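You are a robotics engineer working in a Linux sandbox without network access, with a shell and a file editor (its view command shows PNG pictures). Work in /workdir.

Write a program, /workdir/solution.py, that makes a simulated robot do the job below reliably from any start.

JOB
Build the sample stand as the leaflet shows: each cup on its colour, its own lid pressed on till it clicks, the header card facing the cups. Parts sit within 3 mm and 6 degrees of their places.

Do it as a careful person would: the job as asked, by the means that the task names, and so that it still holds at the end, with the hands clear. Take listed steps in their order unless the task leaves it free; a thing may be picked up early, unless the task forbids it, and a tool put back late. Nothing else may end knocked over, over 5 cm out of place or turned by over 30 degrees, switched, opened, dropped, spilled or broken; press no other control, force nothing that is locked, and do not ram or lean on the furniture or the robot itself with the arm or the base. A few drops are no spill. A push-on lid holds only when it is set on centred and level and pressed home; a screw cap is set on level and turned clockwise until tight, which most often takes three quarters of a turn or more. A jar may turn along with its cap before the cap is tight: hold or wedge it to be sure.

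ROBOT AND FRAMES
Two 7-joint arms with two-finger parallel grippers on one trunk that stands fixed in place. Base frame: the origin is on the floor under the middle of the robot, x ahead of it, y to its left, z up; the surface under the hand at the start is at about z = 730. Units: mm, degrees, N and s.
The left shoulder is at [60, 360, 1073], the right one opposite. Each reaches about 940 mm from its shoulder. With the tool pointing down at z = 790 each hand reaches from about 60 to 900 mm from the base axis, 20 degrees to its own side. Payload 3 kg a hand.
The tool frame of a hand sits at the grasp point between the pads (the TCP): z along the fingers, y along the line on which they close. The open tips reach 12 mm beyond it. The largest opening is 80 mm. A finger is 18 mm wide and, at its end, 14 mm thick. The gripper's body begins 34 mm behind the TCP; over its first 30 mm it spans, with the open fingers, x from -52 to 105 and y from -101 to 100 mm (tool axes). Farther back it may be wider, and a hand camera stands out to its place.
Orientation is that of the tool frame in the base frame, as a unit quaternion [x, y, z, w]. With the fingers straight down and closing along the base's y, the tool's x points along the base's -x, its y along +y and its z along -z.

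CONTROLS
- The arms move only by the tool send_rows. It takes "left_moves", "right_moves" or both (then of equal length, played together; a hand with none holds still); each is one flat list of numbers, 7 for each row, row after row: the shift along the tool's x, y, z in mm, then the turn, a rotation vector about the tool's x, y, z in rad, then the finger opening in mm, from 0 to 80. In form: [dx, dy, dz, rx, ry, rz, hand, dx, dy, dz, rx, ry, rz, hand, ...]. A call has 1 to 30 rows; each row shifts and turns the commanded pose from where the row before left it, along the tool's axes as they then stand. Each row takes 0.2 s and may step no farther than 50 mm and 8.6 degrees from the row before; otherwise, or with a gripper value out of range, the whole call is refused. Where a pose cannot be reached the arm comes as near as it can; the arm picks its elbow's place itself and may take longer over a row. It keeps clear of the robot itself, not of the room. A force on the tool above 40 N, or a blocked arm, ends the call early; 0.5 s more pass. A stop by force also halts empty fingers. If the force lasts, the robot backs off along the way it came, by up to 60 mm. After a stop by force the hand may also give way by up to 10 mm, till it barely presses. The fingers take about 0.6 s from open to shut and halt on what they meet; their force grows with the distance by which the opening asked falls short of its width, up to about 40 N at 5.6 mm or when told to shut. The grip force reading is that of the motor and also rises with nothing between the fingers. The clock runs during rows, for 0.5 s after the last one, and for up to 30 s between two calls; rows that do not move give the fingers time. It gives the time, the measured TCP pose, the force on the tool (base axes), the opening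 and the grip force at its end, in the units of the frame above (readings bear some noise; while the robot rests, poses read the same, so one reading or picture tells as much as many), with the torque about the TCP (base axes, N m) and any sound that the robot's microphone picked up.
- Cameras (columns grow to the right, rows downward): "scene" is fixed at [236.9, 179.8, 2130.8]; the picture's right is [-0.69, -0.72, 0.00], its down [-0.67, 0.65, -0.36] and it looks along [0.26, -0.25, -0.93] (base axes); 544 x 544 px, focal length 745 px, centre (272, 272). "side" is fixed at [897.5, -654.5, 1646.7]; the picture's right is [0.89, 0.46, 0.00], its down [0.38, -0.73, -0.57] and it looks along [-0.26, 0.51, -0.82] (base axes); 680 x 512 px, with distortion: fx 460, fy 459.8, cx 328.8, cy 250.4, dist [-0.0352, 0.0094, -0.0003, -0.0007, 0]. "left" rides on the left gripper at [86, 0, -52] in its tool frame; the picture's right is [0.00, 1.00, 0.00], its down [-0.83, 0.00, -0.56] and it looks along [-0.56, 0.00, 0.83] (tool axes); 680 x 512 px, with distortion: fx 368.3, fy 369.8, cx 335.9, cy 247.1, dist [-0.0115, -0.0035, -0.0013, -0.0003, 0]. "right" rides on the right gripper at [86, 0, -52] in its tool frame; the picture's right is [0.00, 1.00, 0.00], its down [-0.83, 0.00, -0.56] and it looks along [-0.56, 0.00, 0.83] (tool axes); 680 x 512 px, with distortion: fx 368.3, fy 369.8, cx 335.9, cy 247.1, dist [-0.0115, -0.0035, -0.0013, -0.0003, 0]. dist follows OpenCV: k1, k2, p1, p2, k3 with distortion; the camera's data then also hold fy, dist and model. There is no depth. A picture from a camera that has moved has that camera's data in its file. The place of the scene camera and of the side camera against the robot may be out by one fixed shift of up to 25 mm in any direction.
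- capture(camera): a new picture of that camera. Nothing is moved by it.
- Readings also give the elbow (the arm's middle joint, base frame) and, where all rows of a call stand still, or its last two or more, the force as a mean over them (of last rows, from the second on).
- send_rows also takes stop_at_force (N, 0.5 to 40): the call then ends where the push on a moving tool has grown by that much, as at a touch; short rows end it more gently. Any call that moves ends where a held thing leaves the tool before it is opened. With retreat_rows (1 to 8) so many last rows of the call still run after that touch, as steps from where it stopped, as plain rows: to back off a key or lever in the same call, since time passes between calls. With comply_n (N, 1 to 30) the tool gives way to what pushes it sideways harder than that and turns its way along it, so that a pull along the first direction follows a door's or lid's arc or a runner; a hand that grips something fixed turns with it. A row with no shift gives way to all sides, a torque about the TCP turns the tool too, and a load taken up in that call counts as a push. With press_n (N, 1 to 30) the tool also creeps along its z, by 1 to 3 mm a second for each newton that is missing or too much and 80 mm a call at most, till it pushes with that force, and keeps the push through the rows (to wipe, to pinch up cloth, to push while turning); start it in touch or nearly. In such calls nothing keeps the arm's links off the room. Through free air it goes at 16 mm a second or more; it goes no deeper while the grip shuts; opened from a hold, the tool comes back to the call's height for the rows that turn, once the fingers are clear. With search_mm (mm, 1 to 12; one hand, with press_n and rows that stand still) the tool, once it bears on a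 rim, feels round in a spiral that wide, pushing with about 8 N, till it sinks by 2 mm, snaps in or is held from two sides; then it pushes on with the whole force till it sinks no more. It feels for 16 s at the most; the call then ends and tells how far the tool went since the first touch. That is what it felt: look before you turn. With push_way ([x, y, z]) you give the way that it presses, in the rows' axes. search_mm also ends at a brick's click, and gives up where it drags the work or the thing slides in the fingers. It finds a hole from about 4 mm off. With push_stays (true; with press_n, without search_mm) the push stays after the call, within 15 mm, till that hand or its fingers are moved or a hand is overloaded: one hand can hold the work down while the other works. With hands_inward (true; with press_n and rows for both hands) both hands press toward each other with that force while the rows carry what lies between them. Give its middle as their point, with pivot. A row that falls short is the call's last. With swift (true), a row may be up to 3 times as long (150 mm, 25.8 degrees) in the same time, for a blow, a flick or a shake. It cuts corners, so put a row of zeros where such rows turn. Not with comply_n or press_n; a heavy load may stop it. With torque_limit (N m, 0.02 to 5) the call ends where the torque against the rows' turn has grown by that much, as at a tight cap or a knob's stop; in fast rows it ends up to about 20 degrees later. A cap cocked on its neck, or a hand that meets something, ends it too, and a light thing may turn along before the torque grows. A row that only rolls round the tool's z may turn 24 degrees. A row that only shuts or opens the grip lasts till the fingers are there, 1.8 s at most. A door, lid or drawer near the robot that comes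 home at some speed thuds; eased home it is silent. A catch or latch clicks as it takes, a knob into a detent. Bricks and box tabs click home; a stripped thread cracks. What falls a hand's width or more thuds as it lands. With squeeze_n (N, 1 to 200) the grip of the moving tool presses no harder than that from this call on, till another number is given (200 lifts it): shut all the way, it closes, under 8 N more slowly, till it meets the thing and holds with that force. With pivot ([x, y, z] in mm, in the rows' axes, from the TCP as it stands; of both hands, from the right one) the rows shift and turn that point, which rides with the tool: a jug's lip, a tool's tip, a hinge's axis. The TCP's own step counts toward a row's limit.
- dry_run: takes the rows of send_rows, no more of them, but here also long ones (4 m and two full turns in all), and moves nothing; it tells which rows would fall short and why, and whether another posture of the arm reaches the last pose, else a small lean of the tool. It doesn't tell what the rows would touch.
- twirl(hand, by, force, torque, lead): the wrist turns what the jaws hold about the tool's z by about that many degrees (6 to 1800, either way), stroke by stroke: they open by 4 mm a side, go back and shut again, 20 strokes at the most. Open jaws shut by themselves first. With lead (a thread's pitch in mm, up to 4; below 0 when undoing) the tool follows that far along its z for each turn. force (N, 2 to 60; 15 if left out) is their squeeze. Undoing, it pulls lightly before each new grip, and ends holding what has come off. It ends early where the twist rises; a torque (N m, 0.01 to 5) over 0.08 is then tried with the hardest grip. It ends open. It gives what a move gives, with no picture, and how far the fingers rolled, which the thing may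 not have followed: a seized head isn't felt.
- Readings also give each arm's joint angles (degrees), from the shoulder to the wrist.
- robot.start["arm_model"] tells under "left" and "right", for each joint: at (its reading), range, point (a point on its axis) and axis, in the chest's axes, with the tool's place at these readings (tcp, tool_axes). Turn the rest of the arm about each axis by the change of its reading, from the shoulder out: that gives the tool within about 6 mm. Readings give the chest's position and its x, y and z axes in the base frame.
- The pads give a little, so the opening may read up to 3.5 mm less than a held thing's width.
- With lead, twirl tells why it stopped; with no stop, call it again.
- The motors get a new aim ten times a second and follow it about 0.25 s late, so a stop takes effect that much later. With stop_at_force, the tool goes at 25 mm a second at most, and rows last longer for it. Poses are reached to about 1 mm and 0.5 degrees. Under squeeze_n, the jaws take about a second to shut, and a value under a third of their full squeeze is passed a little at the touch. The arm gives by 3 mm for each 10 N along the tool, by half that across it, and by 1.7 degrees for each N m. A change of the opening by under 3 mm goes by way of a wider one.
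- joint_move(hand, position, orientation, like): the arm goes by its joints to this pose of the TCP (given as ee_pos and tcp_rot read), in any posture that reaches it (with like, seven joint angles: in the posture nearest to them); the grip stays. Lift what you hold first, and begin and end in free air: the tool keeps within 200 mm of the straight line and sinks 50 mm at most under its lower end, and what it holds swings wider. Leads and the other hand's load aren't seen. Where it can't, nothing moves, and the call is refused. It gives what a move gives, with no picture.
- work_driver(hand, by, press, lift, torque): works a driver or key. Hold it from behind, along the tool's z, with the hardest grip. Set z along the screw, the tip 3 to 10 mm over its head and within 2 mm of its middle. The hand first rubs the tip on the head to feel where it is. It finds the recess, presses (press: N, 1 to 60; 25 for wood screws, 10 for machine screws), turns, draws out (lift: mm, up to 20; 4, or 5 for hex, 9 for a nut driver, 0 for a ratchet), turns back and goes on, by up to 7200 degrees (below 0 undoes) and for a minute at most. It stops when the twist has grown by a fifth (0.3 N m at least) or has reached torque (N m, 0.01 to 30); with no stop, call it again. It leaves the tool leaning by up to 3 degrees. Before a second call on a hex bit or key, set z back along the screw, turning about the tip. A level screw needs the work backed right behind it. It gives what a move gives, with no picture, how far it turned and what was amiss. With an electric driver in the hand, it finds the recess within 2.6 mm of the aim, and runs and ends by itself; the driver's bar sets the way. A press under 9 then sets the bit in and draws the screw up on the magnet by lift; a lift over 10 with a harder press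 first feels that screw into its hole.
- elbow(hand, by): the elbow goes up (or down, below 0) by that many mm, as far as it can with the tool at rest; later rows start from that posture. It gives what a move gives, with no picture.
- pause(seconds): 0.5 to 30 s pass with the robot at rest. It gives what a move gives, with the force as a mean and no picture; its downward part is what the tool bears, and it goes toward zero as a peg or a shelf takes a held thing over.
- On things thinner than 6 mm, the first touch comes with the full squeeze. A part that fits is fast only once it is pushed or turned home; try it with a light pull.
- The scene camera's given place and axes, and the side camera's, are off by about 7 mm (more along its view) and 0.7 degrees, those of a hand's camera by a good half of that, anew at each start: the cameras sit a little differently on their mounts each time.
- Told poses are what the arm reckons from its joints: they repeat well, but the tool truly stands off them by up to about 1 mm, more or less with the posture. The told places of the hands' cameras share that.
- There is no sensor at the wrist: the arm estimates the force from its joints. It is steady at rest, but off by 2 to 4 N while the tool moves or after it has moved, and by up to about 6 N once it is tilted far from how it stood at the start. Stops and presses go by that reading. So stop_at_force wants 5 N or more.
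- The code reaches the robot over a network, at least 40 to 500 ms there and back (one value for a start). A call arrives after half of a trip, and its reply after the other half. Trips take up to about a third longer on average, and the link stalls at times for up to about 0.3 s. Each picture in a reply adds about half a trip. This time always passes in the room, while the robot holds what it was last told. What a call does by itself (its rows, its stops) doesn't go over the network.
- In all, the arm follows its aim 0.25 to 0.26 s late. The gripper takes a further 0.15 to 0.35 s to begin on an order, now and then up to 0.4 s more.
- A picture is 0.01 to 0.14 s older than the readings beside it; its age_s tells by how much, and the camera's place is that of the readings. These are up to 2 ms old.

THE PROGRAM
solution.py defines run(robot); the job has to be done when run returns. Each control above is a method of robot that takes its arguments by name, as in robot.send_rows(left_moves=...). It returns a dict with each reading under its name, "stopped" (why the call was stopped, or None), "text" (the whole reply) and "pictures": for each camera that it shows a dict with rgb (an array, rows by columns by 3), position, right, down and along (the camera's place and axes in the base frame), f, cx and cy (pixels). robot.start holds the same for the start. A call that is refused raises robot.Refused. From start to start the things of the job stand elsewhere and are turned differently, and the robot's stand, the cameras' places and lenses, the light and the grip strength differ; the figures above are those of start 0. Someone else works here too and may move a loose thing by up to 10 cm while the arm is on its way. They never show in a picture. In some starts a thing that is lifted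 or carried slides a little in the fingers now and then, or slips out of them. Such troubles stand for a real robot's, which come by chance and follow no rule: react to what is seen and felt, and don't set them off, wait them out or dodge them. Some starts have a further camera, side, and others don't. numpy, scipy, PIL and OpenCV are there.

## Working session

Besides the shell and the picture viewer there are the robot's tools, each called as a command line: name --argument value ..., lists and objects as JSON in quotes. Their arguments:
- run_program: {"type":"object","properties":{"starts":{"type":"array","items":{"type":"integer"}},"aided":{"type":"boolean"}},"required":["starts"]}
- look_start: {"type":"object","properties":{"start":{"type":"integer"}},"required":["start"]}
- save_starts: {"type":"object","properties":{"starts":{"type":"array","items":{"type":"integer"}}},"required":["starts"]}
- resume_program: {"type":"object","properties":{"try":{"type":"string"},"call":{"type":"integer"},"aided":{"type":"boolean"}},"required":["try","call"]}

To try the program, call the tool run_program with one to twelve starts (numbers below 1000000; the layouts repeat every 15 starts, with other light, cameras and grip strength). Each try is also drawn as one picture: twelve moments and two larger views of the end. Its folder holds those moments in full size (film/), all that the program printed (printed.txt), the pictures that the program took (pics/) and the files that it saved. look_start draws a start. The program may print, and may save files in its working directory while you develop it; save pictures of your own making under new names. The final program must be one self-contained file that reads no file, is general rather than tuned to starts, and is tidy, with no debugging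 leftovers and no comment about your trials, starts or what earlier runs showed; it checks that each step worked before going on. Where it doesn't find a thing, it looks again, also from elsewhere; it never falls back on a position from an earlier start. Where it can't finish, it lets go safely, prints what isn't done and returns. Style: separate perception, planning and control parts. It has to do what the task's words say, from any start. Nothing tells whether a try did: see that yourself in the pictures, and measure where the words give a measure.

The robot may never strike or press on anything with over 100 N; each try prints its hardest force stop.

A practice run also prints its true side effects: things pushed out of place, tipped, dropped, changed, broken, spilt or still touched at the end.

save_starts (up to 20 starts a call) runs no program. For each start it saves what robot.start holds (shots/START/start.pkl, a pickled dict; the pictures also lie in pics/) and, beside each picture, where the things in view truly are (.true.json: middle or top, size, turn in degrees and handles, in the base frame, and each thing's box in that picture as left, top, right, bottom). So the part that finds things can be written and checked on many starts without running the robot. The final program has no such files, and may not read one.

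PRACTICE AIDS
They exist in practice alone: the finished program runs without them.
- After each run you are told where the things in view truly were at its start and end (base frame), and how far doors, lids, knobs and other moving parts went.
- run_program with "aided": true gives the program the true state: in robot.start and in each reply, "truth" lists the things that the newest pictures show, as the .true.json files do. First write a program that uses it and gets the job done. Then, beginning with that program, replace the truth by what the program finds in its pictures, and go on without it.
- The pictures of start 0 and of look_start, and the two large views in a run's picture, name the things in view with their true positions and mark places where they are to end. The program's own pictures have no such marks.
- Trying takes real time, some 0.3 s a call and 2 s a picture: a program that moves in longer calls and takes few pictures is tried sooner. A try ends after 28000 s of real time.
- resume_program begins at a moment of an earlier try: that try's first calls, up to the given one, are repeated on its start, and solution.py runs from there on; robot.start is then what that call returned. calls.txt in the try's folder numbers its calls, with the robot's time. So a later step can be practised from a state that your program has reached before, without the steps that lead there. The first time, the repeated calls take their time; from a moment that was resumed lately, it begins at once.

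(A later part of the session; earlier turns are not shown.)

```bash
cd /workdir; cat src/a_geom.py src/b_parts.py
```

```text
"""Builds the cup sample stand: uprights, shelf, pegs, cups, lids and header card.

Units are mm, degrees, N and s. A pose is a 4 x 4 matrix in the robot's base frame.
"""
import itertools
import re
from collections import Counter
from dataclasses import dataclass
from functools import cached_property

import cv2
import numpy as np
from scipy import ndimage
from scipy.spatial.transform import Rotation


# ======================================================================================
# Geometry
# ======================================================================================

def shift(x=0.0, y=0.0, z=0.0):
    pose = np.eye(4)
    pose[:3, 3] = x, y, z
    return pose


def turn(axis, degrees):
    a, b = {'x': (1, 2), 'y': (2, 0), 'z': (0, 1)}[axis]
    c, s = np.cos(np.radians(degrees)), np.sin(np.radians(degrees))
    pose = np.eye(4)
    pose[a, a], pose[a, b], pose[b, a], pose[b, b] = c, -s, s, c
    return pose


def flat(x, y, z, yaw=0.0):
    return shift(x, y, z) @ turn('z', yaw)


def twist(v):
    """The pose of a shift v[:3] with a rotation vector v[3:] in degrees."""
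    pose = shift(*v[:3])
    pose[:3, :3] = cv2.Rodrigues(np.radians(np.asarray(v[3:], float)))[0]
    return pose


def untwist(pose):
    return np.r_[pose[:3, 3], Rotation.from_matrix(pose[:3, :3]).as_rotvec(degrees=True)]


def inverse(pose):
    out = np.eye(4)
    out[:3, :3] = pose[:3, :3].T
    out[:3, 3] = -pose[:3, :3].T @ pose[:3, 3]
    return out


def apply(pose, points):
    return np.asarray(points, float) @ pose[:3, :3].T + pose[:3, 3]


def yaw_of(pose):
    return np.degrees(np.arctan2(pose[1, 0] - pose[0, 1], pose[0, 0] + pose[1, 1]))


def tilt_of(pose):
    return np.degrees(np.arccos(np.clip(pose[2, 2], -1, 1)))


def wrap(degrees, period=360.0):
    return (degrees + period / 2) % period - period / 2


def gap(a, b):
    """Distance and angle between two poses."""
    v = untwist(inverse(a) @ b)
    return np.linalg.norm(v[:3]), np.linalg.norm(v[3:])


def ring(radius, z, count, x=0.0, y=0.0):
    angles = np.arange(count) * 2 * np.pi / count
    return np.c_[x + radius * np.cos(angles), y + radius * np.sin(angles), np.full(count, z)]


def lattice(xs, ys, zs):
    return np.array(list(itertools.product(xs, ys, zs)), float)


class Convex:
    """A convex solid: the points p with normals @ p <= offsets."""

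    def __init__(self, normals, offsets, corners):
        self.normals, self.offsets = np.array(normals, float), np.array(offsets, float)
        self.corners = np.array(corners, float)

    @classmethod
    def box(cls, xs, ys, zs):
        lo, hi = np.array([sorted(xs), sorted(ys), sorted(zs)]).T
        return cls(np.r_[np.eye(3), -np.eye(3)], np.r_[hi, -lo], lattice(xs, ys, zs))

    @classmethod
    def cone(cls, x, y, zs, radii, outer=False, sides=24):
        """A cut cone as a prism, drawn inside the circle or, with outer, round it."""
        around = ring(1, 0, sides)[:, :2]
        r0, r1 = np.array(radii) * (1.0 if outer else np.cos(np.pi / sides))
        slope = (r1 - r0) / (zs[1] - zs[0])
        scale = 1 / np.hypot(1, slope)
        normals = np.r_[np.c_[around, np.full(sides, -slope)] * scale, [[0, 0, 1], [0, 0, -1]]]
        offsets = np.r_[(around @ [x, y] + r0 - slope * zs[0]) * scale, zs[1], -zs[0]]
        corners = np.vstack([ring(r, z, sides, x, y) for r, z in zip(radii, zs)])
        return cls(normals, offsets, corners)

    def moved(self, pose):
        normals = self.normals @ pose[:3, :3].T
        return Convex(normals, self.offsets + normals @ pose[:3, 3], apply(pose, self.corners))

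    def crossing(self, points, rays, grow):
        """The stretch of t in which points + t * rays lies in the solid, grown by so much."""
        room = self.offsets + grow - points @ self.normals.T
        rate = rays @ self.normals.T
        t = room / np.where(np.abs(rate) < 1e-9, 1e-9, rate)
        leaving = rate > -1e-9
        return np.where(leaving, -np.inf, t).max(1), np.where(leaving, t, np.inf).min(1)

    def distance(self, points):
        """A lower bound of the distance from the solid, below zero inside it."""
        return (points @ self.normals.T - self.offsets).max(-1)


class Shape:
    """A thing's solids with their hollows, and the edges and colours that a picture shows of it.
    It looks the same after a turn by its period (0 if it is round), and stands so high above the table.
    A doubtful share of its patches of colour may look wrong, and it may lean by its slack about its x."""

    def __init__(self, spacing=2.0, period=360, stand=0.0):
        self.spacing, self.period, self.stand = spacing, period, stand
        self.doubtful, self.slack = 0.0, 0.0
        self.solids, self.cones, self.tubes, self.patches, self.marks = [], [], [], [], []
        self.points, self.tangents = np.zeros((0, 3)), np.zeros((0, 3))

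    def paint(self, tint, spots, wanted=True):
        """Spots that show this tint or, if it is not wanted, anything else."""
        self.patches.append((tint, np.array(list(spots), float), wanted))

    def mark(self, tint, point, area):
        """A patch of colour by which the thing can be picked out."""
        self.marks.append((tint, np.array(point, float), area))

    def solid(self, body, *hollows):
        self.solids.append((body, hollows))

    def line(self, a, b):
        a, b = np.array(a, float), np.array(b, float)
        length = np.linalg.norm(b - a)
        count = max(2, int(length / self.spacing + 0.37))
        inset = min(1.2, length / 4) / length
        self.points = np.r_[self.points, a + np.linspace(inset, 1 - inset, count)[:, None] * (b - a)]
        self.tangents = np.r_[self.tangents, np.tile((b - a) / length, (count, 1))]

    def outline(self, xs, ys, zs):
        """The edges of a box, or of a rectangle where one of the spans is a single value."""
        for a, b in itertools.combinations(itertools.product(xs, ys, zs), 2):
            if np.count_nonzero(np.subtract(a, b)) == 1:
                self.line(a, b)

    def circle(self, x, y, z, radius, count=48):
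        self.points = np.r_[self.points, ring(radius, z, count, x, y)]
        self.tangents = np.r_[self.tangents, np.cross([0, 0, 1], ring(1, 0, count))]

    def cone(self, zs, radii, *hollows):
        self.solid(Convex.cone(0, 0, zs, radii), *hollows)
        self.cones.append((zs, radii))

    def tube(self, z, radius, thickness):
        """A rolled rim."""
        core = Shape()
        core.circle(0, 0, z, radius, 56)
        self.tubes.append((core, thickness))

    def edges(self, eye):
        """Edge points and tangents, with the silhouettes of round bodies as seen from the eye, and which
        of them belong to a rim: those run so that the bright rim is always on the same side."""
        points, tangents = [self.points], [self.tangents]
        for core, thickness in self.tubes:
            across = np.cross(core.tangents, eye - core.points)
            across *= thickness / np.linalg.norm(across, axis=1, keepdims=True)
            points += [core.points + across, core.points - across]
            tangents += [core.tangents, -core.tangents]
        first, last = len(self.points), sum(map(len, points))
        for (z0, z1), (r0, r1) in self.cones:
            level = r0 + (r1 - r0) / (z1 - z0) * (eye[2] - z0)
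            spread = np.arccos(np.clip(level / max(np.hypot(*eye[:2]), 1e-6), -1, 1))
            for angle in np.arctan2(eye[1], eye[0]) + np.array([spread, -spread]):
                a, b = (np.array([r * np.cos(angle), r * np.sin(angle), z]) for r, z in ((r0, z0), (r1, z1)))
                steps = np.linspace(0.15, 0.85, max(2, int((z1 - z0) / self.spacing + 0.37)))
                points.append(a + steps[:, None] * (b - a))
                tangents.append(np.tile((b - a) / np.linalg.norm(b - a), (len(steps), 1)))
        index = np.arange(sum(map(len, points)))
        return np.vstack(points), np.vstack(tangents), (index >= first) & (index < last)

    def faces(self, points, eye):
        """Which points on or by the shape the eye sees, and not at a grazing angle."""
        rays = (eye - points) / np.linalg.norm(eye - points, axis=1, keepdims=True)
        return ~self.hides(points, eye, -0.4) & (self.distance(points + 6 * rays) > 2.2)

    def hides(self, points, eye, grow=-0.08):
        """Which of the points (in the shape's frame) lie behind the shape for the eye."""
        rays = eye - points
        hidden = np.zeros(len(points), bool)
        for body, hollows in self.solids:
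            enter, leave = body.crossing(points, rays, grow)
            enter, leave = np.maximum(enter, 0), np.minimum(leave, 1)
            hit = np.flatnonzero((enter < leave) & ~hidden)
            for hollow in hollows:
                first, last = hollow.crossing(points[hit], rays[hit], -grow)
                hit = hit[(first > enter[hit]) | (last < leave[hit])]
            hidden[hit] = True
        return hidden

    def distance(self, points):
        return np.min([body.distance(points) for body, _ in self.solids], axis=0)

    def corners(self):
        return np.vstack([body.corners for body, _ in self.solids] + [core.points for core, _ in self.tubes])


class Group(Shape):
    """Shapes that are fixed to each other, given as (shape, pose) pairs."""

    def __init__(self, members):
        super().__init__()
        self.members, self.doubtful = members, 0.3 if len(members) > 1 else 0.0
        for shape, pose in members:
            for body, hollows in shape.solids:
                self.solid(body.moved(pose), *(hollow.moved(pose) for hollow in hollows))
            for tint, point, area in shape.marks:
                self.mark(tint, apply(pose, point), area)
        for shape, pose in members:
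            for tint, spots, wanted in shape.patches:
                spots = apply(pose, spots)
                spots = spots[~self.hides(spots, np.array([0, 0, 3000]), -0.4)]
                if wanted and tint != 'table' and len(spots) > 4:
                    self.paint(tint, spots)

    def edges(self, eye):
        found = []
        for shape, pose in self.members:
            points, tangents, rims = shape.edges(apply(inverse(pose), eye))
            found.append((apply(pose, points), tangents @ pose[:3, :3].T, rims))
        return [np.concatenate(column) for column in zip(*found)]


class Squeezed(Shape):
    """A soft shape, pressed together along its y to a share of its width."""

    def __init__(self, shape, share):
        super().__init__()
        self.shape, self.scale = shape, np.array([1.0, share, 1.0])

    def edges(self, eye):
        points, tangents, rims = self.shape.edges(eye / self.scale)
        return points * self.scale, tangents * self.scale, rims

    def hides(self, points, eye, grow=-0.08):
        return self.shape.hides(points / self.scale, eye / self.scale, grow)

# ======================================================================================
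# The kit: each part's shape in its own frame, with z up from its underside
# ======================================================================================

COLOURS = ('yellow', 'green', 'red', 'blue', 'black')
DOT_X = dict(zip(COLOURS, (-132.15, -74.05, -11.25, 55.3, 124.6)))
DOT_RADIUS = dict(zip(COLOURS, (18.9, 20.7, 22.8, 23.4, 23.9)))
HOLE_RADIUS = dict(zip(COLOURS, (18.1, 19.9, 22.0, 22.7, 23.3)))
CUP_HEIGHT = dict(zip(COLOURS, (42.0, 47.0, 50.0, 56.0, 64.0)))
CUP_RADIUS = dict(zip(COLOURS, (20.4, 22.7, 25.0, 26.4, 28.0)))
CUP_FOOT = dict(zip(COLOURS, (15.0, 16.85, 18.7, 19.5, 20.1)))
LID_RADIUS = dict(zip(COLOURS, (21.9, 24.2, 26.7, 27.9, 29.5)))
LID_HEIGHT, LID_SKIRT, LID_OVERLAP = 13.9, 5.2, 4.0
BASE_TOP, ROW_Y, MORTISE_X, MORTISE_FLOOR = 21.9, -6.95, 175.95, 10.2
SLOT_Y, SLOT_FLOOR = 34.1, 10.0
SHOULDER, UPRIGHT_HEIGHT, CROSS_HOLE_Z = 27.6, 54.7, 42.1
SHELF_THICKNESS = 8.8
SHELF_TOP = MORTISE_FLOOR + SHOULDER + SHELF_THICKNESS
PEG_SIDE, PEG_HALF = 8.8, 27.9
CARD_HEIGHT, CARD_BAND, CARD_SEAT = 114.5, 57.0, 6.1
HOLDER_HALF, HOLDER_TOP = 25.0, 21.0


def span(half, middle=0.0):
    return middle - half, middle + half


def base_shape():
    shape = Shape(4.0)
    pockets = [(span(9.5, x), span(24.5, ROW_Y), MORTISE_FLOOR) for x in span(MORTISE_X)]
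    pockets.append((span(80.85), span(2.95, SLOT_Y), SLOT_FLOOR))
    shape.outline(span(197.85), span(46.85), (BASE_TOP,))
    for colour in COLOURS:
        shape.circle(DOT_X[colour], ROW_Y, BASE_TOP, DOT_RADIUS[colour])
        shape.paint(colour, ring(DOT_RADIUS[colour] - 5, BASE_TOP, 8, DOT_X[colour], ROW_Y))
        if colour != 'black':
            shape.mark(colour, (DOT_X[colour], ROW_Y, BASE_TOP), np.pi * DOT_RADIUS[colour] ** 2)
    shape.paint('wood', lattice(range(-180, 181, 30), (-39, 25, 42), [BASE_TOP]))
    shape.spacing = 2.0
    for xs, ys, _ in pockets:
        shape.outline(xs, ys, (BASE_TOP,))
    shape.solid(Convex.box(span(197.85), span(46.85), (0, BASE_TOP)),
                *(Convex.box(xs, ys, (floor, BASE_TOP + 3)) for xs, ys, floor in pockets))
    return shape


def shelf_shape():
    shape = Shape(3.0)
    faces, through = (0, SHELF_THICKNESS), (-3, SHELF_THICKNESS + 3)
    shape.outline(span(194.85), span(28.9), faces)
    hollows = []
    for x in span(MORTISE_X):
        shape.outline(span(10.0, x), span(11.5), faces)
        hollows.append(Convex.box(span(10.0, x), span(11.5), through))
    for colour in COLOURS:
        for z in faces:
            shape.circle(DOT_X[colour], 0, z, HOLE_RADIUS[colour], 40)
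        hollows.append(Convex.cone(DOT_X[colour], 0, through, [HOLE_RADIUS[colour]] * 2, outer=True))
        shape.mark('shaded mat', (DOT_X[colour], 0, SHELF_THICKNESS / 2), 0.9 * np.pi * HOLE_RADIUS[colour] ** 2)
    shape.solid(Convex.box(span(194.85), span(28.9), faces), *hollows)
    webs = [-157, -104, -44, 22, 90, 157]
    shape.paint('shelf', lattice(webs, (-24, -12, 0, 12, 24), [SHELF_THICKNESS]))
    shape.paint('shelf', lattice(span(184), span(21), [SHELF_THICKNESS]))
    shape.paint('shelf', np.vstack([ring(HOLE_RADIUS[c] - 6, 6, 6, DOT_X[c]) for c in COLOURS]), False)
    shape.paint('shelf', np.r_[lattice(webs, span(37), [0]), lattice(span(205), (-15, 0, 15), [0])], False)
    return shape


def upright_shape():
    shape = Shape(1.8, 180)
    thick, foot, tenon = 8.8, 23.75, 10.85
    profile = [(-foot, 0), (foot, 0), (foot, SHOULDER), (tenon, SHOULDER), (tenon, UPRIGHT_HEIGHT),
               (-tenon, UPRIGHT_HEIGHT), (-tenon, SHOULDER), (-foot, SHOULDER)]
    for a, b in zip(profile, profile[1:] + profile[:1]):
        shape.line((-thick, *a), (thick, *a))
        for x in span(thick):
            shape.line((x, *a), (x, *b))
    for y in span(tenon):
        shape.outline(span(5.3), (y,), span(5.25, CROSS_HOLE_Z))
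    shape.solid(Convex.box(span(thick), span(foot), (0, SHOULDER)))
    shape.solid(Convex.box(span(thick), span(tenon), (0, UPRIGHT_HEIGHT)),
                Convex.box(span(5.3), span(tenon + 3), span(5.25, CROSS_HOLE_Z)))
    shape.paint('wood', lattice(span(6.5), (-21, -15, 15, 21), [SHOULDER]))
    shape.paint('wood', lattice(span(6.5), (-8, 0, 8), [UPRIGHT_HEIGHT]))
    shape.paint('wood', np.r_[lattice(span(thick), (-20, 0, 20), [5]), lattice(span(6), span(foot), [5])])
    shape.paint('table', np.r_[lattice(span(15), (-20, 0, 20), [0]), lattice(span(6), span(30), [0])])
    shape.mark('wood', (0, 0, 25), 1700)
    return shape


def peg_shape():
    shape = Shape(1.3, 180)
    half, nose, straight = PEG_SIDE / 2, 3.2, PEG_HALF - 3.1
    for x, z in itertools.product((-1, 1), repeat=2):
        shape.line((x * half, -straight, half + z * half), (x * half, straight, half + z * half))
        for y in (-1, 1):
            shape.line((x * half, y * straight, half + z * half), (x * nose, y * PEG_HALF, half + z * nose))
    for y in span(PEG_HALF):
        shape.outline(span(nose), (y,), span(nose, half))
    shape.solid(Convex.box(span(half), span(straight), (0, PEG_SIDE)))
    shape.solid(Convex.box(span(nose), span(PEG_HALF), span(nose, half)))
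    shape.paint('peg', lattice(span(2), range(-24, 25, 6), [PEG_SIDE]))
    shape.paint('table', np.r_[lattice(span(11), (-24, -12, 0, 12, 24), [0]), lattice(span(2), span(34), [0])])
    shape.mark('peg', (0, 0, half), 620)
    return shape


def cup_wall(colour, z):
    """The radius of a cup's wall at a height."""
    return np.interp(z, (0, CUP_HEIGHT[colour] - 2.5), (CUP_FOOT[colour], CUP_RADIUS[colour] - 1.4))


def cup_shape(colour):
    shape = Shape(2.5, 0)
    height, radius = CUP_HEIGHT[colour], CUP_RADIUS[colour]
    for z in (0, 0.355 * height, 0.662 * height):
        shape.circle(0, 0, z, cup_wall(colour, z), 40)
    shape.tube(height - 0.9, radius - 0.95, 0.95)
    shape.cone((0, height - 2.5), (CUP_FOOT[colour], cup_wall(colour, height)))
    shape.paint('paper', np.r_[ring(radius - 3.5, height, 16), ring(radius / 2, height, 6)])
    shape.paint('ink' if colour == 'black' else colour, ring(cup_wall(colour, 0.18 * height), 0.18 * height, 24))
    shape.paint('table', ring(radius + 8, 0, 16))
    shape.mark('paper', (0, 0, height - 2), np.pi * radius ** 2)
    return shape


def lid_shape(colour):
    shape = Shape(2.5, 0)
    radius = LID_RADIUS[colour]
    neck, crown = radius - 3.45, radius - 4.15
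    for z, r in ((0, radius), (LID_SKIRT, radius), (LID_SKIRT, neck), (LID_HEIGHT, crown)):
        shape.circle(0, 0, z, r, 56)
    shape.cone((0, LID_SKIRT), (radius, radius))
    shape.cone((LID_SKIRT, LID_HEIGHT), (neck, crown))
    shape.paint(colour, np.r_[ring(crown - 1.5, LID_HEIGHT, 16), ring(crown / 2, LID_HEIGHT, 6)])
    shape.paint('table', ring(radius + 6, 0, 16))
    shape.mark(colour, (0, 0, LID_HEIGHT / 2), np.pi * radius ** 2)
    return shape


def card_shape():
    """The header card; its print faces -y."""
    shape = Shape(3.0, stand=CARD_SEAT)
    shape.slack = 2.0
    size = span(79.7), span(2.5), (0, CARD_HEIGHT)
    shape.outline(*size)
    shape.line((-79.7, -2.5, CARD_BAND), (79.7, -2.5, CARD_BAND))
    shape.solid(Convex.box(*size))
    shape.paint('teal', lattice(range(-75, 76, 25), [-2.5], (CARD_BAND + 4, CARD_HEIGHT - 4)))
    shape.paint('pale', lattice(range(-75, 76, 25), [-2.5], (CARD_BAND - 5, 34)))
    shape.paint('teal', lattice(span(87), [-2.5], (65, 85, 105)), False)
    shape.paint('wood', lattice((-34, -17, 0, 17, 34), (-15, -8), [HOLDER_TOP - CARD_SEAT]))
    shape.mark('teal', (0, -2.5, (CARD_BAND + CARD_HEIGHT) / 2), 11000)
    shape.mark('wood', (0, -14, 10), 3000)
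    return shape


def holder_shape():
    """The wooden foot in which the card stands at first."""
    shape = Shape(2.5)
    blocks = [(span(HOLDER_HALF), (0, CARD_SEAT))] + [((y * 3.0, y * 19.0), (CARD_SEAT, HOLDER_TOP)) for y in (-1, 1)]
    for ys, zs in blocks:
        shape.outline(span(39.9), ys, zs)
        shape.solid(Convex.box(span(39.9), ys, zs))
    return shape


def finger_shape(opening):
    """The two fingers in the tool frame, with the edges that the hand's own camera sees."""
    shape = Shape(1.0)
    front, tip, heel = 9.6, 9.4, -4.8
    for side in (-1, 1):
        face, inner, back, outer = (side * (opening / 2 + y) for y in (-0.5, 2.5, 8.85, 13.6))
        shape.line((front, inner, tip), (front, back, tip))
        shape.line((front, back, tip - 1), (front, back, heel))
        shape.line((front, outer, tip - 2), (front, outer, heel))
        shape.line((-front, inner, heel), (-front, back, heel))
        shape.line((-front, back, heel), (front, back, heel))
        shape.solid(Convex.box(span(9.8), (face, outer + side), (heel - 0.5, 11)))
        shape.solid(Convex.box(span(11), (back - side, side * (opening / 2 + 27)), (-36, heel)))
    return shape


@dataclass(eq=False)
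class Thing:
    """A part with the pose at which it was last seen, or None while that is not known."""
    kind: str
    shape: Shape
    colour: str = ''
    pose: np.ndarray = None
    seat: np.ndarray = None

    def __post_init__(self):
        corners = self.shape.corners()
        self.centre = (corners.min(0) + corners.max(0)) / 2
        self.radius = np.linalg.norm(corners - self.centre, axis=1).max()

    def __str__(self):
        return f'{self.colour} {self.kind}'.strip()

    @property
    def middle(self):
        return apply(self.pose, self.centre)
```

```bash
cd /workdir; cat src/c_vision.py
```

```text
# ======================================================================================
# Perception: pictures, and fitting shapes to their edges
# ======================================================================================

FIXED = 1e-3

# Ranges of log(red / green), log(blue / green) and log(brightness), each less that of the table's mat.
TINTS = {
    'mat': ((-0.06, 0.055), (-0.07, 0.055), (-1.3, 0.5)),
    'shaded mat': ((-0.08, 0.10), (-0.09, 0.08), (-1.3, 0.5)),
    'side table': ((0.19, 0.27), (-0.085, -0.01), (-0.5, 0.7)),
    'wood': ((0.29, 0.70), (-0.50, -0.13), (-1.7, 1.0)),
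    'shelf': ((0.16, 0.36), (-0.26, -0.03), (0.1, 1.3)),
    'peg': ((0.20, 0.64), (-0.14, 0.12), (-1.7, 0.1)),
    'paper': ((0.09, 0.27), (-0.03, 0.14), (-1.0, 1.3)),
    'pale': ((0.09, 0.27), (-0.10, 0.06), (-0.5, 1.3)),
    'teal': ((-0.40, -0.06), (0.03, 0.30), (-2.0, -0.3)),
    'yellow': ((0.15, 0.60), (-2.00, -0.48), (-1.7, 1.3)),
    'green': ((-1.00, -0.16), (-0.80, -0.11), (-2.0, 0.8)),
    'red': ((0.70, 2.00), (-0.35, 0.25), (-2.0, 0.8)),
    'blue': ((-1.00, -0.08), (0.33, 1.20), (-2.0, 0.8)),
    'black': ((0.02, 0.27), (0.03, 0.26), (-3.0, -0.2)),
    'ink': ((-0.15, 0.27), (-0.15, 0.30), (-3.5, -1.05)),
}
BIT = {tint: 1 << index for index, tint in enumerate(TINTS)}
BIT['table'] = BIT['shaded mat'] | BIT['side table']


class Camera:
    """What is known of one hand's camera."""

    def __init__(self):
        self.mounts = []
        self.correction = np.eye(4)
        self.table_tint = None

    @property
    def told_mount(self):
        return twist(np.median(self.mounts, axis=0))


class Picture:
    """One picture of a hand camera."""

    def __init__(self, data, camera, tool, opening):
        self.camera, self.opening = camera, opening
        self.told = shift(*data['position'])
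        self.told[:3, :3] = Rotation.from_matrix(np.array([data['right'], data['down'], data['along']]).T).as_matrix()
        camera.mounts.append(untwist(inverse(tool) @ self.told))
        self.tool = self.told @ inverse(camera.told_mount)
        self.nudge = np.eye(4)
        self.focal = np.array([data['f'], data.get('fy', data['f'])])
        self.centre = np.array([data['cx'], data['cy']]) - 0.4
        self.distortion = np.array(data.get('dist', np.zeros(5)), float)
        self.rgb = np.asarray(data['rgb'])
        self.smooth = cv2.GaussianBlur(self.rgb.astype(np.float32), (0, 0), 0.8)
        self.size = np.array(self.rgb.shape[1::-1])
        self.grain = np.median(np.linalg.norm(self.smooth[::4, 1:] - self.smooth[::4, :-1], axis=2))
        self.fingers = finger_shape(opening)

    @property
    def pose(self):
        return self.told @ self.nudge @ self.camera.correction

    @property
    def eye(self):
        return self.pose[:3, 3]

    @property
    def hand(self):
        """The pose of the tool that carries the camera."""
        return self.told @ self.nudge @ inverse(self.told) @ self.tool

    def project(self, points):
        """Pixels of points in the base frame, and whether they lie in the picture."""
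        local = apply(inverse(self.pose), points)
        depth = np.maximum(local[..., 2], 1.0)
        x, y = (np.clip(local[..., i] / depth, -1.5, 1.5) for i in (0, 1))
        k1, k2, p1, p2, k3 = self.distortion
        r2 = x * x + y * y
        radial = 1 + r2 * (k1 + r2 * (k2 + r2 * k3))
        bent = np.stack([x * radial + 2 * p1 * x * y + p2 * (r2 + 2 * x * x),
                         y * radial + p1 * (r2 + 2 * y * y) + 2 * p2 * x * y], -1)
        pixels = bent * self.focal + self.centre
        return pixels, (local[..., 2] > 20) & np.all((pixels > 4) & (pixels < self.size - 5), axis=-1)

    def on_level(self, pixels, z):
        """Where the rays through these pixels meet a level plane."""
        matrix = np.array([[self.focal[0], 0, self.centre[0]], [0, self.focal[1], self.centre[1]], [0, 0, 1]])
        plain = cv2.undistortPoints(np.array(pixels, float).reshape(-1, 1, 2), matrix, self.distortion)[:, 0]
        rays = np.c_[plain, np.ones(len(plain))] @ self.pose[:3, :3].T
        return self.eye + rays * (z - self.eye[2]) / np.minimum(rays[:, 2:], -1e-3)

    @cached_property
    def hues(self):
        red, green, blue = cv2.split(cv2.GaussianBlur(self.smooth, (0, 0), 1.0) + 4)
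        return np.log(np.dstack([red / green, blue / green, (red + green + blue) / 3]))

    @cached_property
    def tints(self):
        """For each pixel, one bit for each tint that it may be."""
        hues = self.hues - self.camera.table_tint.astype(np.float32)
        bits = np.zeros(self.rgb.shape[:2], np.uint16)
        for tint, ranges in TINTS.items():
            bits[cv2.inRange(hues, *np.array(ranges).T) > 0] |= BIT[tint]
        return bits

    def silhouette(self, pairs):
        """The pixels that these (shape, pose) pairs take up."""
        mask = np.zeros(self.rgb.shape[:2], np.uint8)
        for shape, pose in pairs:
            for body, _ in shape.solids:
                corners = apply(pose, body.corners)
                if apply(inverse(self.pose), corners)[:, 2].max() > 20:
                    cv2.fillConvexPoly(mask, cv2.convexHull(self.project(corners)[0].round().astype(np.int32)), 1)
        return cv2.dilate(mask, np.ones((5, 5), np.uint8)) > 0

    def covered(self, points, others, grow=0.6):
        """Which points lie behind the fingers or behind other (shape, pose) pairs."""
        hidden = np.zeros(len(points), bool)
        for shape, pose in [(self.fingers, self.hand), *others]:
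            into = inverse(pose)
            free = np.flatnonzero(~hidden)
            hidden[free] = shape.hides(apply(into, points[free]), apply(into, self.eye), grow)
        return hidden


def lookup(image, pixels):
    columns, rows = (np.clip(pixels[..., i].round().astype(int), 0, image.shape[1 - i] - 1) for i in (0, 1))
    return image[rows, columns]


def sample(image, pixels):
    pixels = np.asarray(pixels, np.float32)
    flat_pixels = pixels.reshape(-1, 2)
    padded = np.resize(flat_pixels, (-(-len(flat_pixels) // 1024), 1024, 2))
    values = cv2.remap(image, padded, None, cv2.INTER_LINEAR, borderMode=cv2.BORDER_REPLICATE)
    return values.reshape(-1, *image.shape[2:])[:len(flat_pixels)].reshape(pixels.shape[:-1] + image.shape[2:])


class Outline:
    """The edge points of a shape that a picture should show."""

    def __init__(self, picture, shape, pose, others=(), own_fingers=False):
        self.picture = picture
        eye = apply(inverse(pose), picture.eye)
        points, tangents, rims = shape.edges(eye)
        keep = np.flatnonzero(picture.project(apply(pose, points))[1])
        if not own_fingers:
            keep = keep[~shape.hides(points[keep], eye)]
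            keep = keep[~picture.covered(apply(pose, points[keep]), others)]
        self.points, self.tangents, self.rims = points[keep], tangents[keep], rims[keep]

    def __len__(self):
        return len(self.points)

    def place(self, pose):
        """The points in the base frame, their pixels, and the edges' normals in the picture."""
        points = apply(pose, self.points)
        pixels = self.picture.project(points)[0]
        along = self.picture.project(points + 0.2 * self.tangents @ pose[:3, :3].T)[0] - pixels
        along /= np.linalg.norm(along, axis=1, keepdims=True) + 1e-9
        return points, pixels, np.c_[-along[:, 1], along[:, 0]]

    def match(self, pose, reach):
        """Looks across each edge, so many pixels to either side, for the edge in the picture."""
        picture = self.picture
        points, pixels, normals = self.place(pose)
        steps = np.arange(-reach - 1, reach + 1.01, 0.5)
        across = pixels[:, None] + steps[:, None] * normals[:, None]
        along = np.c_[normals[:, 1], -normals[:, 0]][:, None]
        profile = np.mean([sample(picture.smooth, across + k * along) for k in (-1.6, 0, 1.6)], axis=0)
        change = profile[:, 2:] - profile[:, :-2]
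        slope = np.linalg.norm(change, axis=2) * ~(self.rims[:, None] & (change.sum(2) > 0))
        steps = steps[1:-1]
        peaks = np.zeros_like(slope)
        peaks[:, 1:-1] = slope[:, 1:-1] * ((slope[:, 1:-1] >= slope[:, 2:]) & (slope[:, 1:-1] > slope[:, :-2]))
        floor = 1.3 * picture.grain + 0.012 * profile.mean((1, 2))
        contrast = np.maximum(peaks / floor[:, None] - 1, 0)
        best = np.argmax(np.sqrt(np.minimum(contrast, 8)) * np.exp(-(steps / reach) ** 2), axis=1)
        rows, best = np.arange(len(best)), best.clip(1, len(steps) - 2)
        before, peak, after = (slope[rows, best + k] for k in (-1, 0, 1))
        error = steps[best] + np.clip(0.25 * (before - after) / np.minimum(before - 2 * peak + after, -1e-6), -0.3, 0.3)
        certainty = np.clip(contrast[rows, best] / 2, 0, 1)

        local = apply(inverse(picture.pose), points)
        scaled = normals * picture.focal / local[:, 2:]
        pull = np.c_[scaled, -(scaled * local[:, :2]).sum(1) / local[:, 2]] @ picture.pose[:3, :3].T
        weight = certainty / (1 + (error / (0.25 * reach)) ** 2) ** 2
        return Matches(points, pull, error, weight, (certainty > 0.15) & (np.abs(error) < 1.0))


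@dataclass
class Matches:
    """Edge points with their offsets in pixels, and the pixels per mm by which a shift moves them."""
    points: np.ndarray
    pull: np.ndarray
    error: np.ndarray
    weight: np.ndarray
    hit: np.ndarray

    def jacobian(self, frame):
        """How the offsets answer to a small twist of the points in this frame."""
        pull = self.pull @ frame[:3, :3]
        return np.c_[pull, np.radians(np.cross(apply(inverse(frame), self.points), pull))]


@dataclass
class Fit:
    pose: np.ndarray
    agreement: float
    points: int

    def good(self, agreement=0.55, points=25):
        return self.agreement >= agreement and self.points >= points


def edge_score(outline, pose, moves):
    """How well the outline lies on the picture's edges after each of these shifts."""
    picture = outline.picture
    points, pixels, normals = outline.place(pose)
    pick = slice(None, None, max(1, len(points) // 160))
    points, pixels, normals, rims = points[pick], pixels[pick], normals[pick], outline.rims[pick]
    rates = np.stack([picture.project(points + axis)[0] - pixels for axis in np.eye(3)])
    moved = pixels + np.tensordot(moves, rates, 1)
    ahead, behind = sample(picture.smooth, moved + 1.2 * normals), sample(picture.smooth, moved - 1.2 * normals)
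    floor = 4 * picture.grain + 0.06 * (ahead + behind).mean(-1)
    step = np.linalg.norm(ahead - behind, axis=-1) / floor * ~(rims & ((ahead - behind).sum(-1) > 0))
    return (step ** 2 / (1 + step ** 2)).mean(1) * len(outline)


def grid(reach, step, axes=np.eye(3)[:2]):
    ticks = np.arange(-reach, reach + step / 2, step)
    return np.array(list(itertools.product(ticks, repeat=len(axes)))) @ axes


def snap(shape, poses, pictures, moves, others=()):
    """Of these poses, each with each of the shifts, the one that fits the pictures best."""
    best, best_score = poses[0], -1.0
    for pose in poses:
        outlines = [o for o in (Outline(p, shape, pose, others) for p in pictures) if len(o) > 8]
        if outlines:
            scores = sum(edge_score(o, pose, moves) for o in outlines) / (sum(map(len, outlines)) + 10)
            if scores.max() > best_score:
                best, best_score = shift(*moves[scores.argmax()]) @ pose, scores.max()
    return best


def refine(shape, pose, pictures, spread, others=(), reaches=(5, 3.5, 2.5, 2, 2), frame=None):
    """Fits a pose to the pictures' edges. The spread (mm and degrees, in the frame, by default the
    shape's own) is how far each of its six freedoms is expected to be off."""
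    frame = pose if frame is None else frame
    stiffness, change = 1 / np.square(np.hypot(spread, [0, 0, 0, shape.slack, 0, 0])), np.zeros(6)
    fitted, matches = pose, []
    for index, reach in enumerate(reaches):
        if index in (0, 2):
            outlines = [o for o in (Outline(p, shape, fitted, others) for p in pictures) if len(o) > 8]
        if not outlines:
            return Fit(pose, 0.0, 0)
        normal, drive = np.diag(stiffness), -stiffness * change
        matches = [outline.match(fitted, reach) for outline in outlines]
        for match in matches:
            jacobian = match.jacobian(frame @ twist(change))
            normal = normal + jacobian.T @ (jacobian * match.weight[:, None])
            drive = drive + jacobian.T @ (match.weight * match.error)
        change = change + np.linalg.solve(normal, drive)
        fitted = frame @ twist(change) @ inverse(frame) @ pose
    hits = np.concatenate([match.hit for match in matches])
    return Fit(fitted, hits.mean(), len(hits))


def calibrate_on_fingers(camera, pictures):
    """Finds the camera's shift on its mount from where its pictures show the fingers."""
    camera.correction = np.eye(4)
    for reach, step in ((12, 0.8), (0.8, 0.2)):
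        moves = grid(reach, step, np.eye(3))
        score = 0
        for picture in pictures:
            outline = Outline(picture, picture.fingers, picture.hand, own_fingers=True)
            score = score + edge_score(outline, picture.hand, -moves @ picture.pose[:3, :3].T)
        camera.correction = camera.correction @ shift(*moves[np.argmax(score)])


def adjust(pictures, things, reaches=(6, 4, 3, 2, 2)):
    """Fits the cameras' mounts, the things on the table and the table's height to all pictures at once.
    Returns the change of that height."""
    cameras = list({id(p.camera): p.camera for p in pictures}.values())
    spreads = ([[5, 5, 5, 0.6, 0.6, 0.6]] * len(cameras) + [[0.35, 0.35, 0.35, 0.04, 0.04, 0.04]] * len(pictures)
               + [[5, 5, FIXED, FIXED, FIXED, 5]] * len(things) + [[FIXED, FIXED, 5, FIXED, FIXED, FIXED]])
    stiffness = 1 / np.square(np.ravel(spreads))
    slot = {id(item): 6 * i + np.arange(6) for i, item in enumerate([*cameras, *pictures, *things, None])}
    change = np.zeros(len(stiffness))
    for item in cameras:
        change[slot[id(item)]] = untwist(item.correction)
    for item in pictures:
        change[slot[id(item)]] = untwist(item.nudge)
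    for index, reach in enumerate(reaches):
        if index in (0, 2):
            outlines = [(None, Outline(p, p.fingers, p.hand, own_fingers=True)) for p in pictures]
            outlines += [(t, Outline(p, t.shape, t.pose, blockers(p, t.shape, t.pose, things, t)))
                         for p in pictures for t in things if p.project(t.pose[:3, 3])[1] or t.radius > 100]
        normal, drive = np.diag(stiffness), -stiffness * change
        for thing, outline in outlines:
            picture = outline.picture
            if len(outline) < 12:
                continue
            match = outline.match(picture.hand if thing is None else thing.pose, reach)
            blocks = [(picture.camera, -match.jacobian(picture.pose))]
            if thing is not None:
                blocks += [(picture, -match.jacobian(picture.told)), (thing, match.jacobian(thing.pose)),
                           (None, match.jacobian(np.eye(4)))]
            columns = np.concatenate([slot[id(item)] for item, _ in blocks])
            jacobian = np.hstack([block for _, block in blocks])
            weight = match.weight * min(1.0, 150 / len(outline)) * (0.3 if thing is None else 1.0)
            normal[np.ix_(columns, columns)] += jacobian.T @ (jacobian * weight[:, None])
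            drive[columns] += jacobian.T @ (weight * match.error)
        step = np.linalg.solve(normal, drive)
        change += step
        for item in cameras:
            item.correction = item.correction @ twist(step[slot[id(item)]])
        for item in pictures:
            item.nudge = item.nudge @ twist(step[slot[id(item)]])
        for item in things:
            item.pose = shift(z=step[-4]) @ item.pose @ twist(step[slot[id(item)]])
    return change[-4]


def blockers(picture, shape, pose, things, itself=None):
    """The (shape, pose) pairs of those things that may stand between the camera and a shape."""
    corners = shape.corners()
    middle = apply(pose, corners.mean(0)) - picture.eye
    distance = np.linalg.norm(middle)
    spread = np.arctan2(np.linalg.norm(corners - corners.mean(0), axis=1).max(), distance)
    found = []
    for thing in things:
        if thing is not itself and thing.pose is not None:
            other = thing.middle - picture.eye
            angle = np.arccos(np.clip(other @ middle / np.linalg.norm(other) / distance, -1, 1))
            if angle < spread + np.arcsin(min(1.0, thing.radius / np.linalg.norm(other))):
                found.append((thing.shape, thing.pose))
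    return found
```

```bash
cd /workdir; cat src/d_detect.py src/f_control.py
```

```text
# ======================================================================================
# Perception: finding the parts
# ======================================================================================

WORK_AREA = np.array([[270, -640], [1000, 640]])
ON_TABLE = (4, 4, FIXED, FIXED, FIXED, 5)
STANDING = (3, 3, 0.4, FIXED, FIXED, 3)
STAND_AT_REST = (1, 1, 0.4, 0.03, 0.03, 0.2)
PLAY = (0.8, 0.8, FIXED, FIXED, FIXED, 0.5)
SEATED = (1.5, 1.5, 0.5, 0.6, 0.6, 1)
IN_HAND = (3, 0.3, 3, 0.5, 3, 0.5)
SOFT_IN_HAND = (0.05, 0.3, 3, 0.5, 3, FIXED)


def learn_table_tint(camera, pictures, level):
    """The mat is the commonest colour in the middle of the table."""
    spots = lattice(range(370, 830, 12), range(-400, 400, 12), [level])
    hues = []
    for picture in pictures:
        pixels, inside = picture.project(spots)
        hues.append(sample(picture.hues, pixels[inside]))
    hues = np.vstack(hues)
    tint = np.median(hues, axis=0)
    for width in (0.12, 0.06, 0.04):
        tint = np.median(hues[np.abs(hues - tint)[:, :2].max(1) < width], axis=0)
    camera.table_tint = tint


def paint_match(picture, shape, poses, blind, occlusion=False):
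    """For each pose and each of the shape's patches: the shares of its spots that are seen with the
    right and with a wrong colour."""
    poses = np.asarray(poses)
    right, wrong = [], []
    for tint, spots, wanted in shape.patches:
        if occlusion:
            spots = spots[shape.faces(spots, apply(inverse(poses[0]), picture.eye))]
        pixels, seen = picture.project(spots @ poses[:, :3, :3].transpose(0, 2, 1) + poses[:, None, :3, 3])
        seen &= ~lookup(blind, pixels)
        agrees = (lookup(picture.tints, pixels) & BIT[tint] > 0) == wanted
        right.append((seen & agrees).sum(1) / max(len(spots), 3))
        wrong.append((seen & ~agrees).sum(1) / max(len(spots), 3))
    return np.transpose(right), np.transpose(wrong)


def paint_score(picture, shape, poses, blind, occlusion=False):
    right, wrong = paint_match(picture, shape, poses, blind, occlusion)
    return (right - wrong).mean(1)


def blobs(picture, tint, blind, level):
    """The middles and areas, on a level plane, of the picture's patches of one tint."""
    mask = ((picture.tints & BIT[tint] > 0) & ~blind).astype(np.uint8)
    mask = cv2.morphologyEx(mask, cv2.MORPH_OPEN, np.ones((3, 3), np.uint8))
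    mask = cv2.morphologyEx(mask, cv2.MORPH_CLOSE, np.ones((3, 3), np.uint8))
    for contour in cv2.findContours(mask, cv2.RETR_LIST, cv2.CHAIN_APPROX_SIMPLE)[0]:
        if cv2.contourArea(contour) > 70:
            moments = cv2.moments(cv2.convexHull(picture.on_level(contour, level)[:, :2].astype(np.float32)))
            middle = np.array([moments['m10'], moments['m01']]) / max(moments['m00'], 1.0)
            if np.all((middle > WORK_AREA[0]) & (middle < WORK_AREA[1])):
                yield middle, moments['m00']


def guesses(thing, views, level, count):
    """The poses on the table at which patches of colour suggest the thing, the likeliest first."""
    shape, found = thing.shape, []
    turns = np.array([turn('z', yaw) for yaw in np.arange(0, max(shape.period, 1), min(15, 350 / thing.radius))])
    for picture, blind in views:
        patches = {}
        for tint, point, area in shape.marks:
            if (tint, point[2]) not in patches:
                patches[tint, point[2]] = list(blobs(picture, tint, blind, level + point[2]))
            for middle, size in patches[tint, point[2]]:
                if 0.35 < size / area < 2.6:
                    poses = shift(*middle, level) @ turns @ shift(*-point[:2])
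                    scores = paint_score(picture, shape, poses, blind)
                    found.append((scores.max(), poses[scores.argmax()]))
    rated = []
    for _, pose in sorted(found, key=lambda guess: -guess[0])[:40]:
        rated.append((sum(max(0.0, paint_score(p, shape, [pose], blind)[0]) ** 2 for p, blind in views), pose))
    kept = []
    for _, pose in sorted(rated, key=lambda guess: -guess[0]):
        if all(gap(pose, other)[0] > 18 or (shape.period == 360 and gap(pose, other)[1] > 90) for other in kept):
            kept.append(pose)
    return kept[:count]


def centre_on_paint(thing, pose, views):
    """Moves a pose over the table to where the thing's colours agree best with the pictures."""
    views = [(p, blind) for p, blind in views if paint_match(p, thing.shape, [pose], blind)[0].mean() > 0.2]
    for step in (4.0, 1.5):
        yaws = np.arange(-2, 3) * min(3 * step, 60 * step / thing.radius) if thing.shape.period else [0]
        moves = sorted(lattice(step * np.arange(-2, 3), step * np.arange(-2, 3), yaws), key=np.linalg.norm)
        poses = [pose @ flat(x, y, 0, yaw) for x, y, yaw in moves]
        scores = np.zeros(len(poses))
        for picture, blind in views:
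            scores += np.maximum(paint_score(picture, thing.shape, poses, blind, True), 0) ** 2
        pose = poses[scores.argmax()]
    return pose


def support(thing, pose, picture, blind, others):
    """From 0 to 1: how well a picture bears out this pose, by colours and by edges."""
    right, wrong = (shares[0] for shares in paint_match(picture, thing.shape, [pose], blind, True))
    seen = right + wrong
    outline = Outline(picture, thing.shape, pose, others)
    if seen.mean() < 0.3 or len(outline) < 20:
        return 0.0
    colours = right[seen > 0.2] / seen[seen > 0.2]
    edges = outline.match(pose, 2.5).hit.mean()
    colours = (colours.mean() + np.quantile(colours, thing.shape.doubtful)) / 2
    return seen.mean() * np.clip((colours - 0.6) / 0.35, 0, 1) * np.clip((edges - 0.35) / 0.5, 0, 1)


def known(things, itself=None):
    return [(t.shape, t.pose) for t in things if t is not itself and t.pose is not None]


def views_of(pictures, others):
    """Each picture with the pixels that the fingers or other things take up."""
    return [(picture, picture.silhouette([(picture.fingers, picture.hand), *others])) for picture in pictures]


def leans(shape, pose):
    return [pose @ turn('x', angle) for angle in np.arange(-4, 5) * shape.slack / 2] if shape.slack else [pose]


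def examine(thing, pose, views, others):
    """Fits a rough pose on the table to the nearest views. Returns their support and the pose."""
    views = [(p, blind) for p, blind in views if paint_score(p, thing.shape, [pose], blind, True)[0] > 0.15]
    views = sorted(views, key=lambda view: np.linalg.norm(view[0].eye - pose[:3, 3]))[:4]
    pictures = [picture for picture, _ in views]
    pose = snap(thing.shape, leans(thing.shape, pose), pictures, grid(4.8, 0.8), others)
    pose = refine(thing.shape, pose, pictures, ON_TABLE, others, (3.5, 3, 2.5, 2)).pose
    return sum(support(thing, pose, p, blind, others) for p, blind in views), pose


def find(thing, pictures, things, level):
    """The pose on the table that the pictures support best, and that support."""
    others = known(things, thing)
    views = views_of(pictures, others)
    poses = [centre_on_paint(thing, pose, views) for pose in guesses(thing, views, level + thing.shape.stand, 4)]
    found = [examine(thing, pose, views, others) for pose in (thing.pose, *poses) if pose is not None]
    return max(found, key=lambda entry: entry[0], default=(0.0, None))


def confirm(thing, pose, pictures, others, spread):
    """Fits a pose that is known to a few mm to close pictures."""
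    fits = [refine(thing.shape, start, pictures, spread, others)
            for start in (pose, snap(thing.shape, leans(thing.shape, pose), pictures, grid(2.4, 0.4), others))]
    return max(fits, key=lambda fit: fit.agreement)


def fit_in_hand(shape, held, picture, others, spread):
    """The pose in the tool frame of a shape between the fingers, where it may have slid or swung."""
    hand = picture.hand
    fit = refine(shape, hand @ held, [picture], spread, others, (8, 6, 4, 3, 2, 2), hand)
    if not fit.good(0.65):
        swings = [hand @ turn('y', angle) @ held for angle in sorted(np.arange(-15, 16, 2.5), key=abs)]
        pose = snap(shape, swings, [picture], grid(12, 0.6, hand[:3, [0, 2]].T), others)
        fit = max(fit, refine(shape, pose, [picture], spread, others, (6, 4, 3, 2, 2), hand), key=lambda fit: fit.agreement)
    return Fit(inverse(hand) @ fit.pose, fit.agreement, fit.points)


class Surroundings:
    """All that stands about besides the parts (leaflet, wall, the neighbours' things), as a height map.
    Space is free where a picture shows the bare table or a part behind it."""

    CELL = 8.0

    def __init__(self, pictures, things, level):
        self.origin = np.array([200.0, -760.0, level])
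        count = np.array([112, 190, 42])
        floor = self.origin + self.CELL * lattice(range(count[0]), range(count[1]), [0])
        filled = np.ones((count[2], len(floor)), bool)
        for picture in pictures:
            sight = self._free_sight(picture, things)
            for layer, cells in enumerate(filled):
                open_cells = np.flatnonzero(cells)
                points = floor[open_cells] + [0, 0, layer * self.CELL]
                pixels, inside = picture.project(points)
                cells[open_cells[inside & (np.linalg.norm(points - picture.eye, axis=1) < lookup(sight, pixels))]] = False
        self.heights = self.CELL * np.cumprod(filled, axis=0).sum(0).reshape(count[:2])
        self._limit_heights()
        solid = self.CELL * np.arange(count[2]) < self.heights[..., None]
        self.room = self.CELL * (ndimage.distance_transform_edt(~solid) - 0.5)

    @staticmethod
    def _free_sight(picture, things):
        """For each pixel, how far its ray is known to meet none of the surroundings."""
        sight = np.where(picture.tints & (BIT['mat'] | BIT['side table']) > 0, 750, 0).astype(np.float32)
        for thing in things:
            if thing.pose is not None:
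                behind = 40 if thing.kind == 'card' else thing.radius + 20
                sight[picture.silhouette([(thing.shape, thing.pose)])] = np.linalg.norm(thing.middle - picture.eye) + behind
        sight = cv2.erode(cv2.dilate(sight, np.ones((3, 3))), np.ones((7, 7)))
        _, labels, stats, _ = cv2.connectedComponentsWithStats((sight > 0).astype(np.uint8))
        sight[(stats[labels, cv2.CC_STAT_AREA] < 0.04 * sight.size) | picture.silhouette([(picture.fingers, picture.hand)])] = 0
        return sight

    def _limit_heights(self):
        """The pictures only bound the heights. Wide things are leaflets that lean back to the wall; the rest is low."""
        free = ndimage.binary_opening(self.heights == 0, np.ones((2, 2)))
        rows = np.arange(len(free))[:, None]
        front = np.maximum.accumulate(np.where(free, rows, -1), axis=0)
        heights = np.where((front >= 0) & ndimage.binary_opening(self.heights > 0, np.ones((2, 2))), self.heights, 0.0)
        wide = ndimage.binary_opening(ndimage.maximum_filter1d(heights > 0, 6, axis=0), np.ones((1, 32))) & (heights > 0)
        ramp = 1.8 * self.CELL * np.cumsum(np.maximum.accumulate(wide, axis=0), axis=0) - 10
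        self.heights = np.where(ramp > 0, ramp, np.minimum(heights, 72))
        self.heights[np.flatnonzero(free.sum(1) > 20).max():] = np.inf

    def distance(self, points):
        cells = (points - self.origin) / self.CELL
        return ndimage.map_coordinates(self.room, cells.T, order=1, mode='nearest')


# ======================================================================================
# Control: one arm's moves, grip and camera
# ======================================================================================

class Trouble(Exception):
    """A step went wrong in a way that another try may mend."""


class Link:
    """The robot, its newest readings, and a count of the snaps and clicks that it has heard."""

    def __init__(self, robot):
        self.robot, self.readings, self.snaps = robot, robot.start, 0

    def call(self, control, **arguments):
        reply = getattr(self.robot, control)(**arguments)
        if 'left_ee_pos' in reply:
            self.readings = reply
        self.snaps += bool(re.search('heard:.*(snap|click)', reply['text']))
        return reply


def rows_through(start, poses, step, angle=8.0):
    """Row steps (mm and rad, along the tool's axes) that lead in straight lines through the poses."""
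    rows = []
    for goal in poses:
        change = untwist(inverse(start) @ goal)
        count = int(max(np.linalg.norm(change[:3]) / step, np.linalg.norm(change[3:]) / angle)) + 1
        for index in range(count):
            turned = twist([0, 0, 0, *(change[3:] * index / count)])
            rows.append([*(change[:3] / count @ turned[:3, :3]), *np.radians(change[3:] / count)])
        start = goal
    return rows


class Arm:
    def __init__(self, link, side):
        self.link, self.side = link, side
        self.camera = Camera()
        self.opening = 80.0
        self.exact = None

    def read(self, name):
        return self.link.readings[f'{self.side}_{name}']

    @property
    def pose(self):
        """The tool's pose; a picture taken since the last move tells its turn more finely than the readings."""
        if self.exact is not None:
            return self.exact
        pose = shift(*self.read('ee_pos'))
        pose[:3, :3] = Rotation.from_quat(self.read('tcp_rot')).as_matrix()
        return pose

    @property
    def width(self):
        return self.read('width')

    @property
    def force(self):
        return np.array(self.read('ft_force'))

    @property
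    def roll(self):
        return SIDES[self.side] * (self.read('joint angles')[-1] - ROLL_MIDDLE)

    def route(self, goal, height):
        return route(self.side, self.pose, goal, height, self.roll)

    def moves(self, rows):
        return {f'{self.side}_moves': [float(value) for row in rows for value in (*row, self.opening)]}

    def send(self, rows, **options):
        """Plays the rows. Returns the last reply."""
        self.exact = None
        for first in range(0, len(rows), 30):
            reply = self.link.call('send_rows', **self.moves(rows[first:first + 30]), **options)
            if reply['stopped']:
                break
        return reply

    def still(self, count=1, **options):
        return self.send([[0.0] * 6] * count, **options)

    def reaches(self, poses):
        rows = rows_through(self.pose, poses, 400, 70)
        return 'every row is in reach' in self.link.call('dry_run', **self.moves(rows[:30]))['text']

    def move(self, *poses, step=45.0):
        """Moves through free air."""
        stopped = self.send(rows_through(self.pose, poses, step))['stopped']
        if stopped:
            raise Trouble(f'the {self.side} arm was stopped: {stopped}')
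        distance, angle = gap(self.pose, poses[-1])
        if distance > 8 or angle > 4:
            raise Trouble(f'the {self.side} arm falls short of its goal')

    def shift_rows(self, shifts, step):
        return rows_through(self.pose, [shift(*total) @ self.pose for total in np.cumsum(shifts, axis=0)], step)

    def slide(self, *shifts, step=20.0, **options):
        """Shifts the tool along the base's axes and leaves its turn alone."""
        stopped = self.send(self.shift_rows(shifts, step), **options)['stopped']
        if stopped:
            raise Trouble(f'the {self.side} arm was stopped: {stopped}')

    def feel(self, way, force=6.0, step=3.0):
        """Moves slowly by a shift or till it touches, and eases a push. Returns how far short it stopped."""
        goal, before, along = self.pose[:3, 3] + way, self.force, way / np.linalg.norm(way)
        self.send(self.shift_rows([way], step), stop_at_force=force)
        short = (goal - self.pose[:3, 3]) @ along
        if (before - self.force) @ along > 6:
            self.slide(-1.5 * along)
        return short

    def press(self, way, force, seconds=0.6, **options):
        """Pushes in a direction with a force."""
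        self.still(round(seconds / 0.2), press_n=force, push_way=(way @ self.pose[:3, :3]).tolist(), **options)

    def settle(self, goal, back, point=(0, 0, 0), tolerance=0.35, tries=5):
        """Brings a point that rides with the tool (in its axes) to its place at the goal. The arm moves in
        small jumps, so it backs off and comes again till it is near enough."""
        way = back / np.linalg.norm(back)
        self.move(goal, step=10.0)
        if gap(goal, self.pose)[1] > 0.55:
            self.move(shift(*back) @ goal, goal, step=10.0)
        for _ in range(tries):
            error = apply(goal, point) - apply(self.pose, point)
            if np.linalg.norm(error - (error @ way) * way) < tolerance and abs(error @ way) < 1.2:
                break
            self.slide(back + 0.75 * error, -back)

    def shut(self, force, opening=0.0):
        """Shuts the fingers with a force, but no farther than to an opening. A light grip needs time to settle."""
        self.opening = opening
        self.still(2 if force > 8 else 1, squeeze_n=force)
        for _ in range(0 if force > 8 else 6):
            before = self.width
            self.link.call('pause', seconds=1.0)
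            if abs(before - self.width) < 0.4:
                break

    def open(self, opening):
        self.opening = float(min(opening, 80))
        self.still(2)

    def look(self):
        data = self.link.call('capture', camera=self.side)['pictures'][self.side]
        picture = Picture(data, self.camera, self.pose, self.width)
        self.exact = picture.tool
        return picture
```

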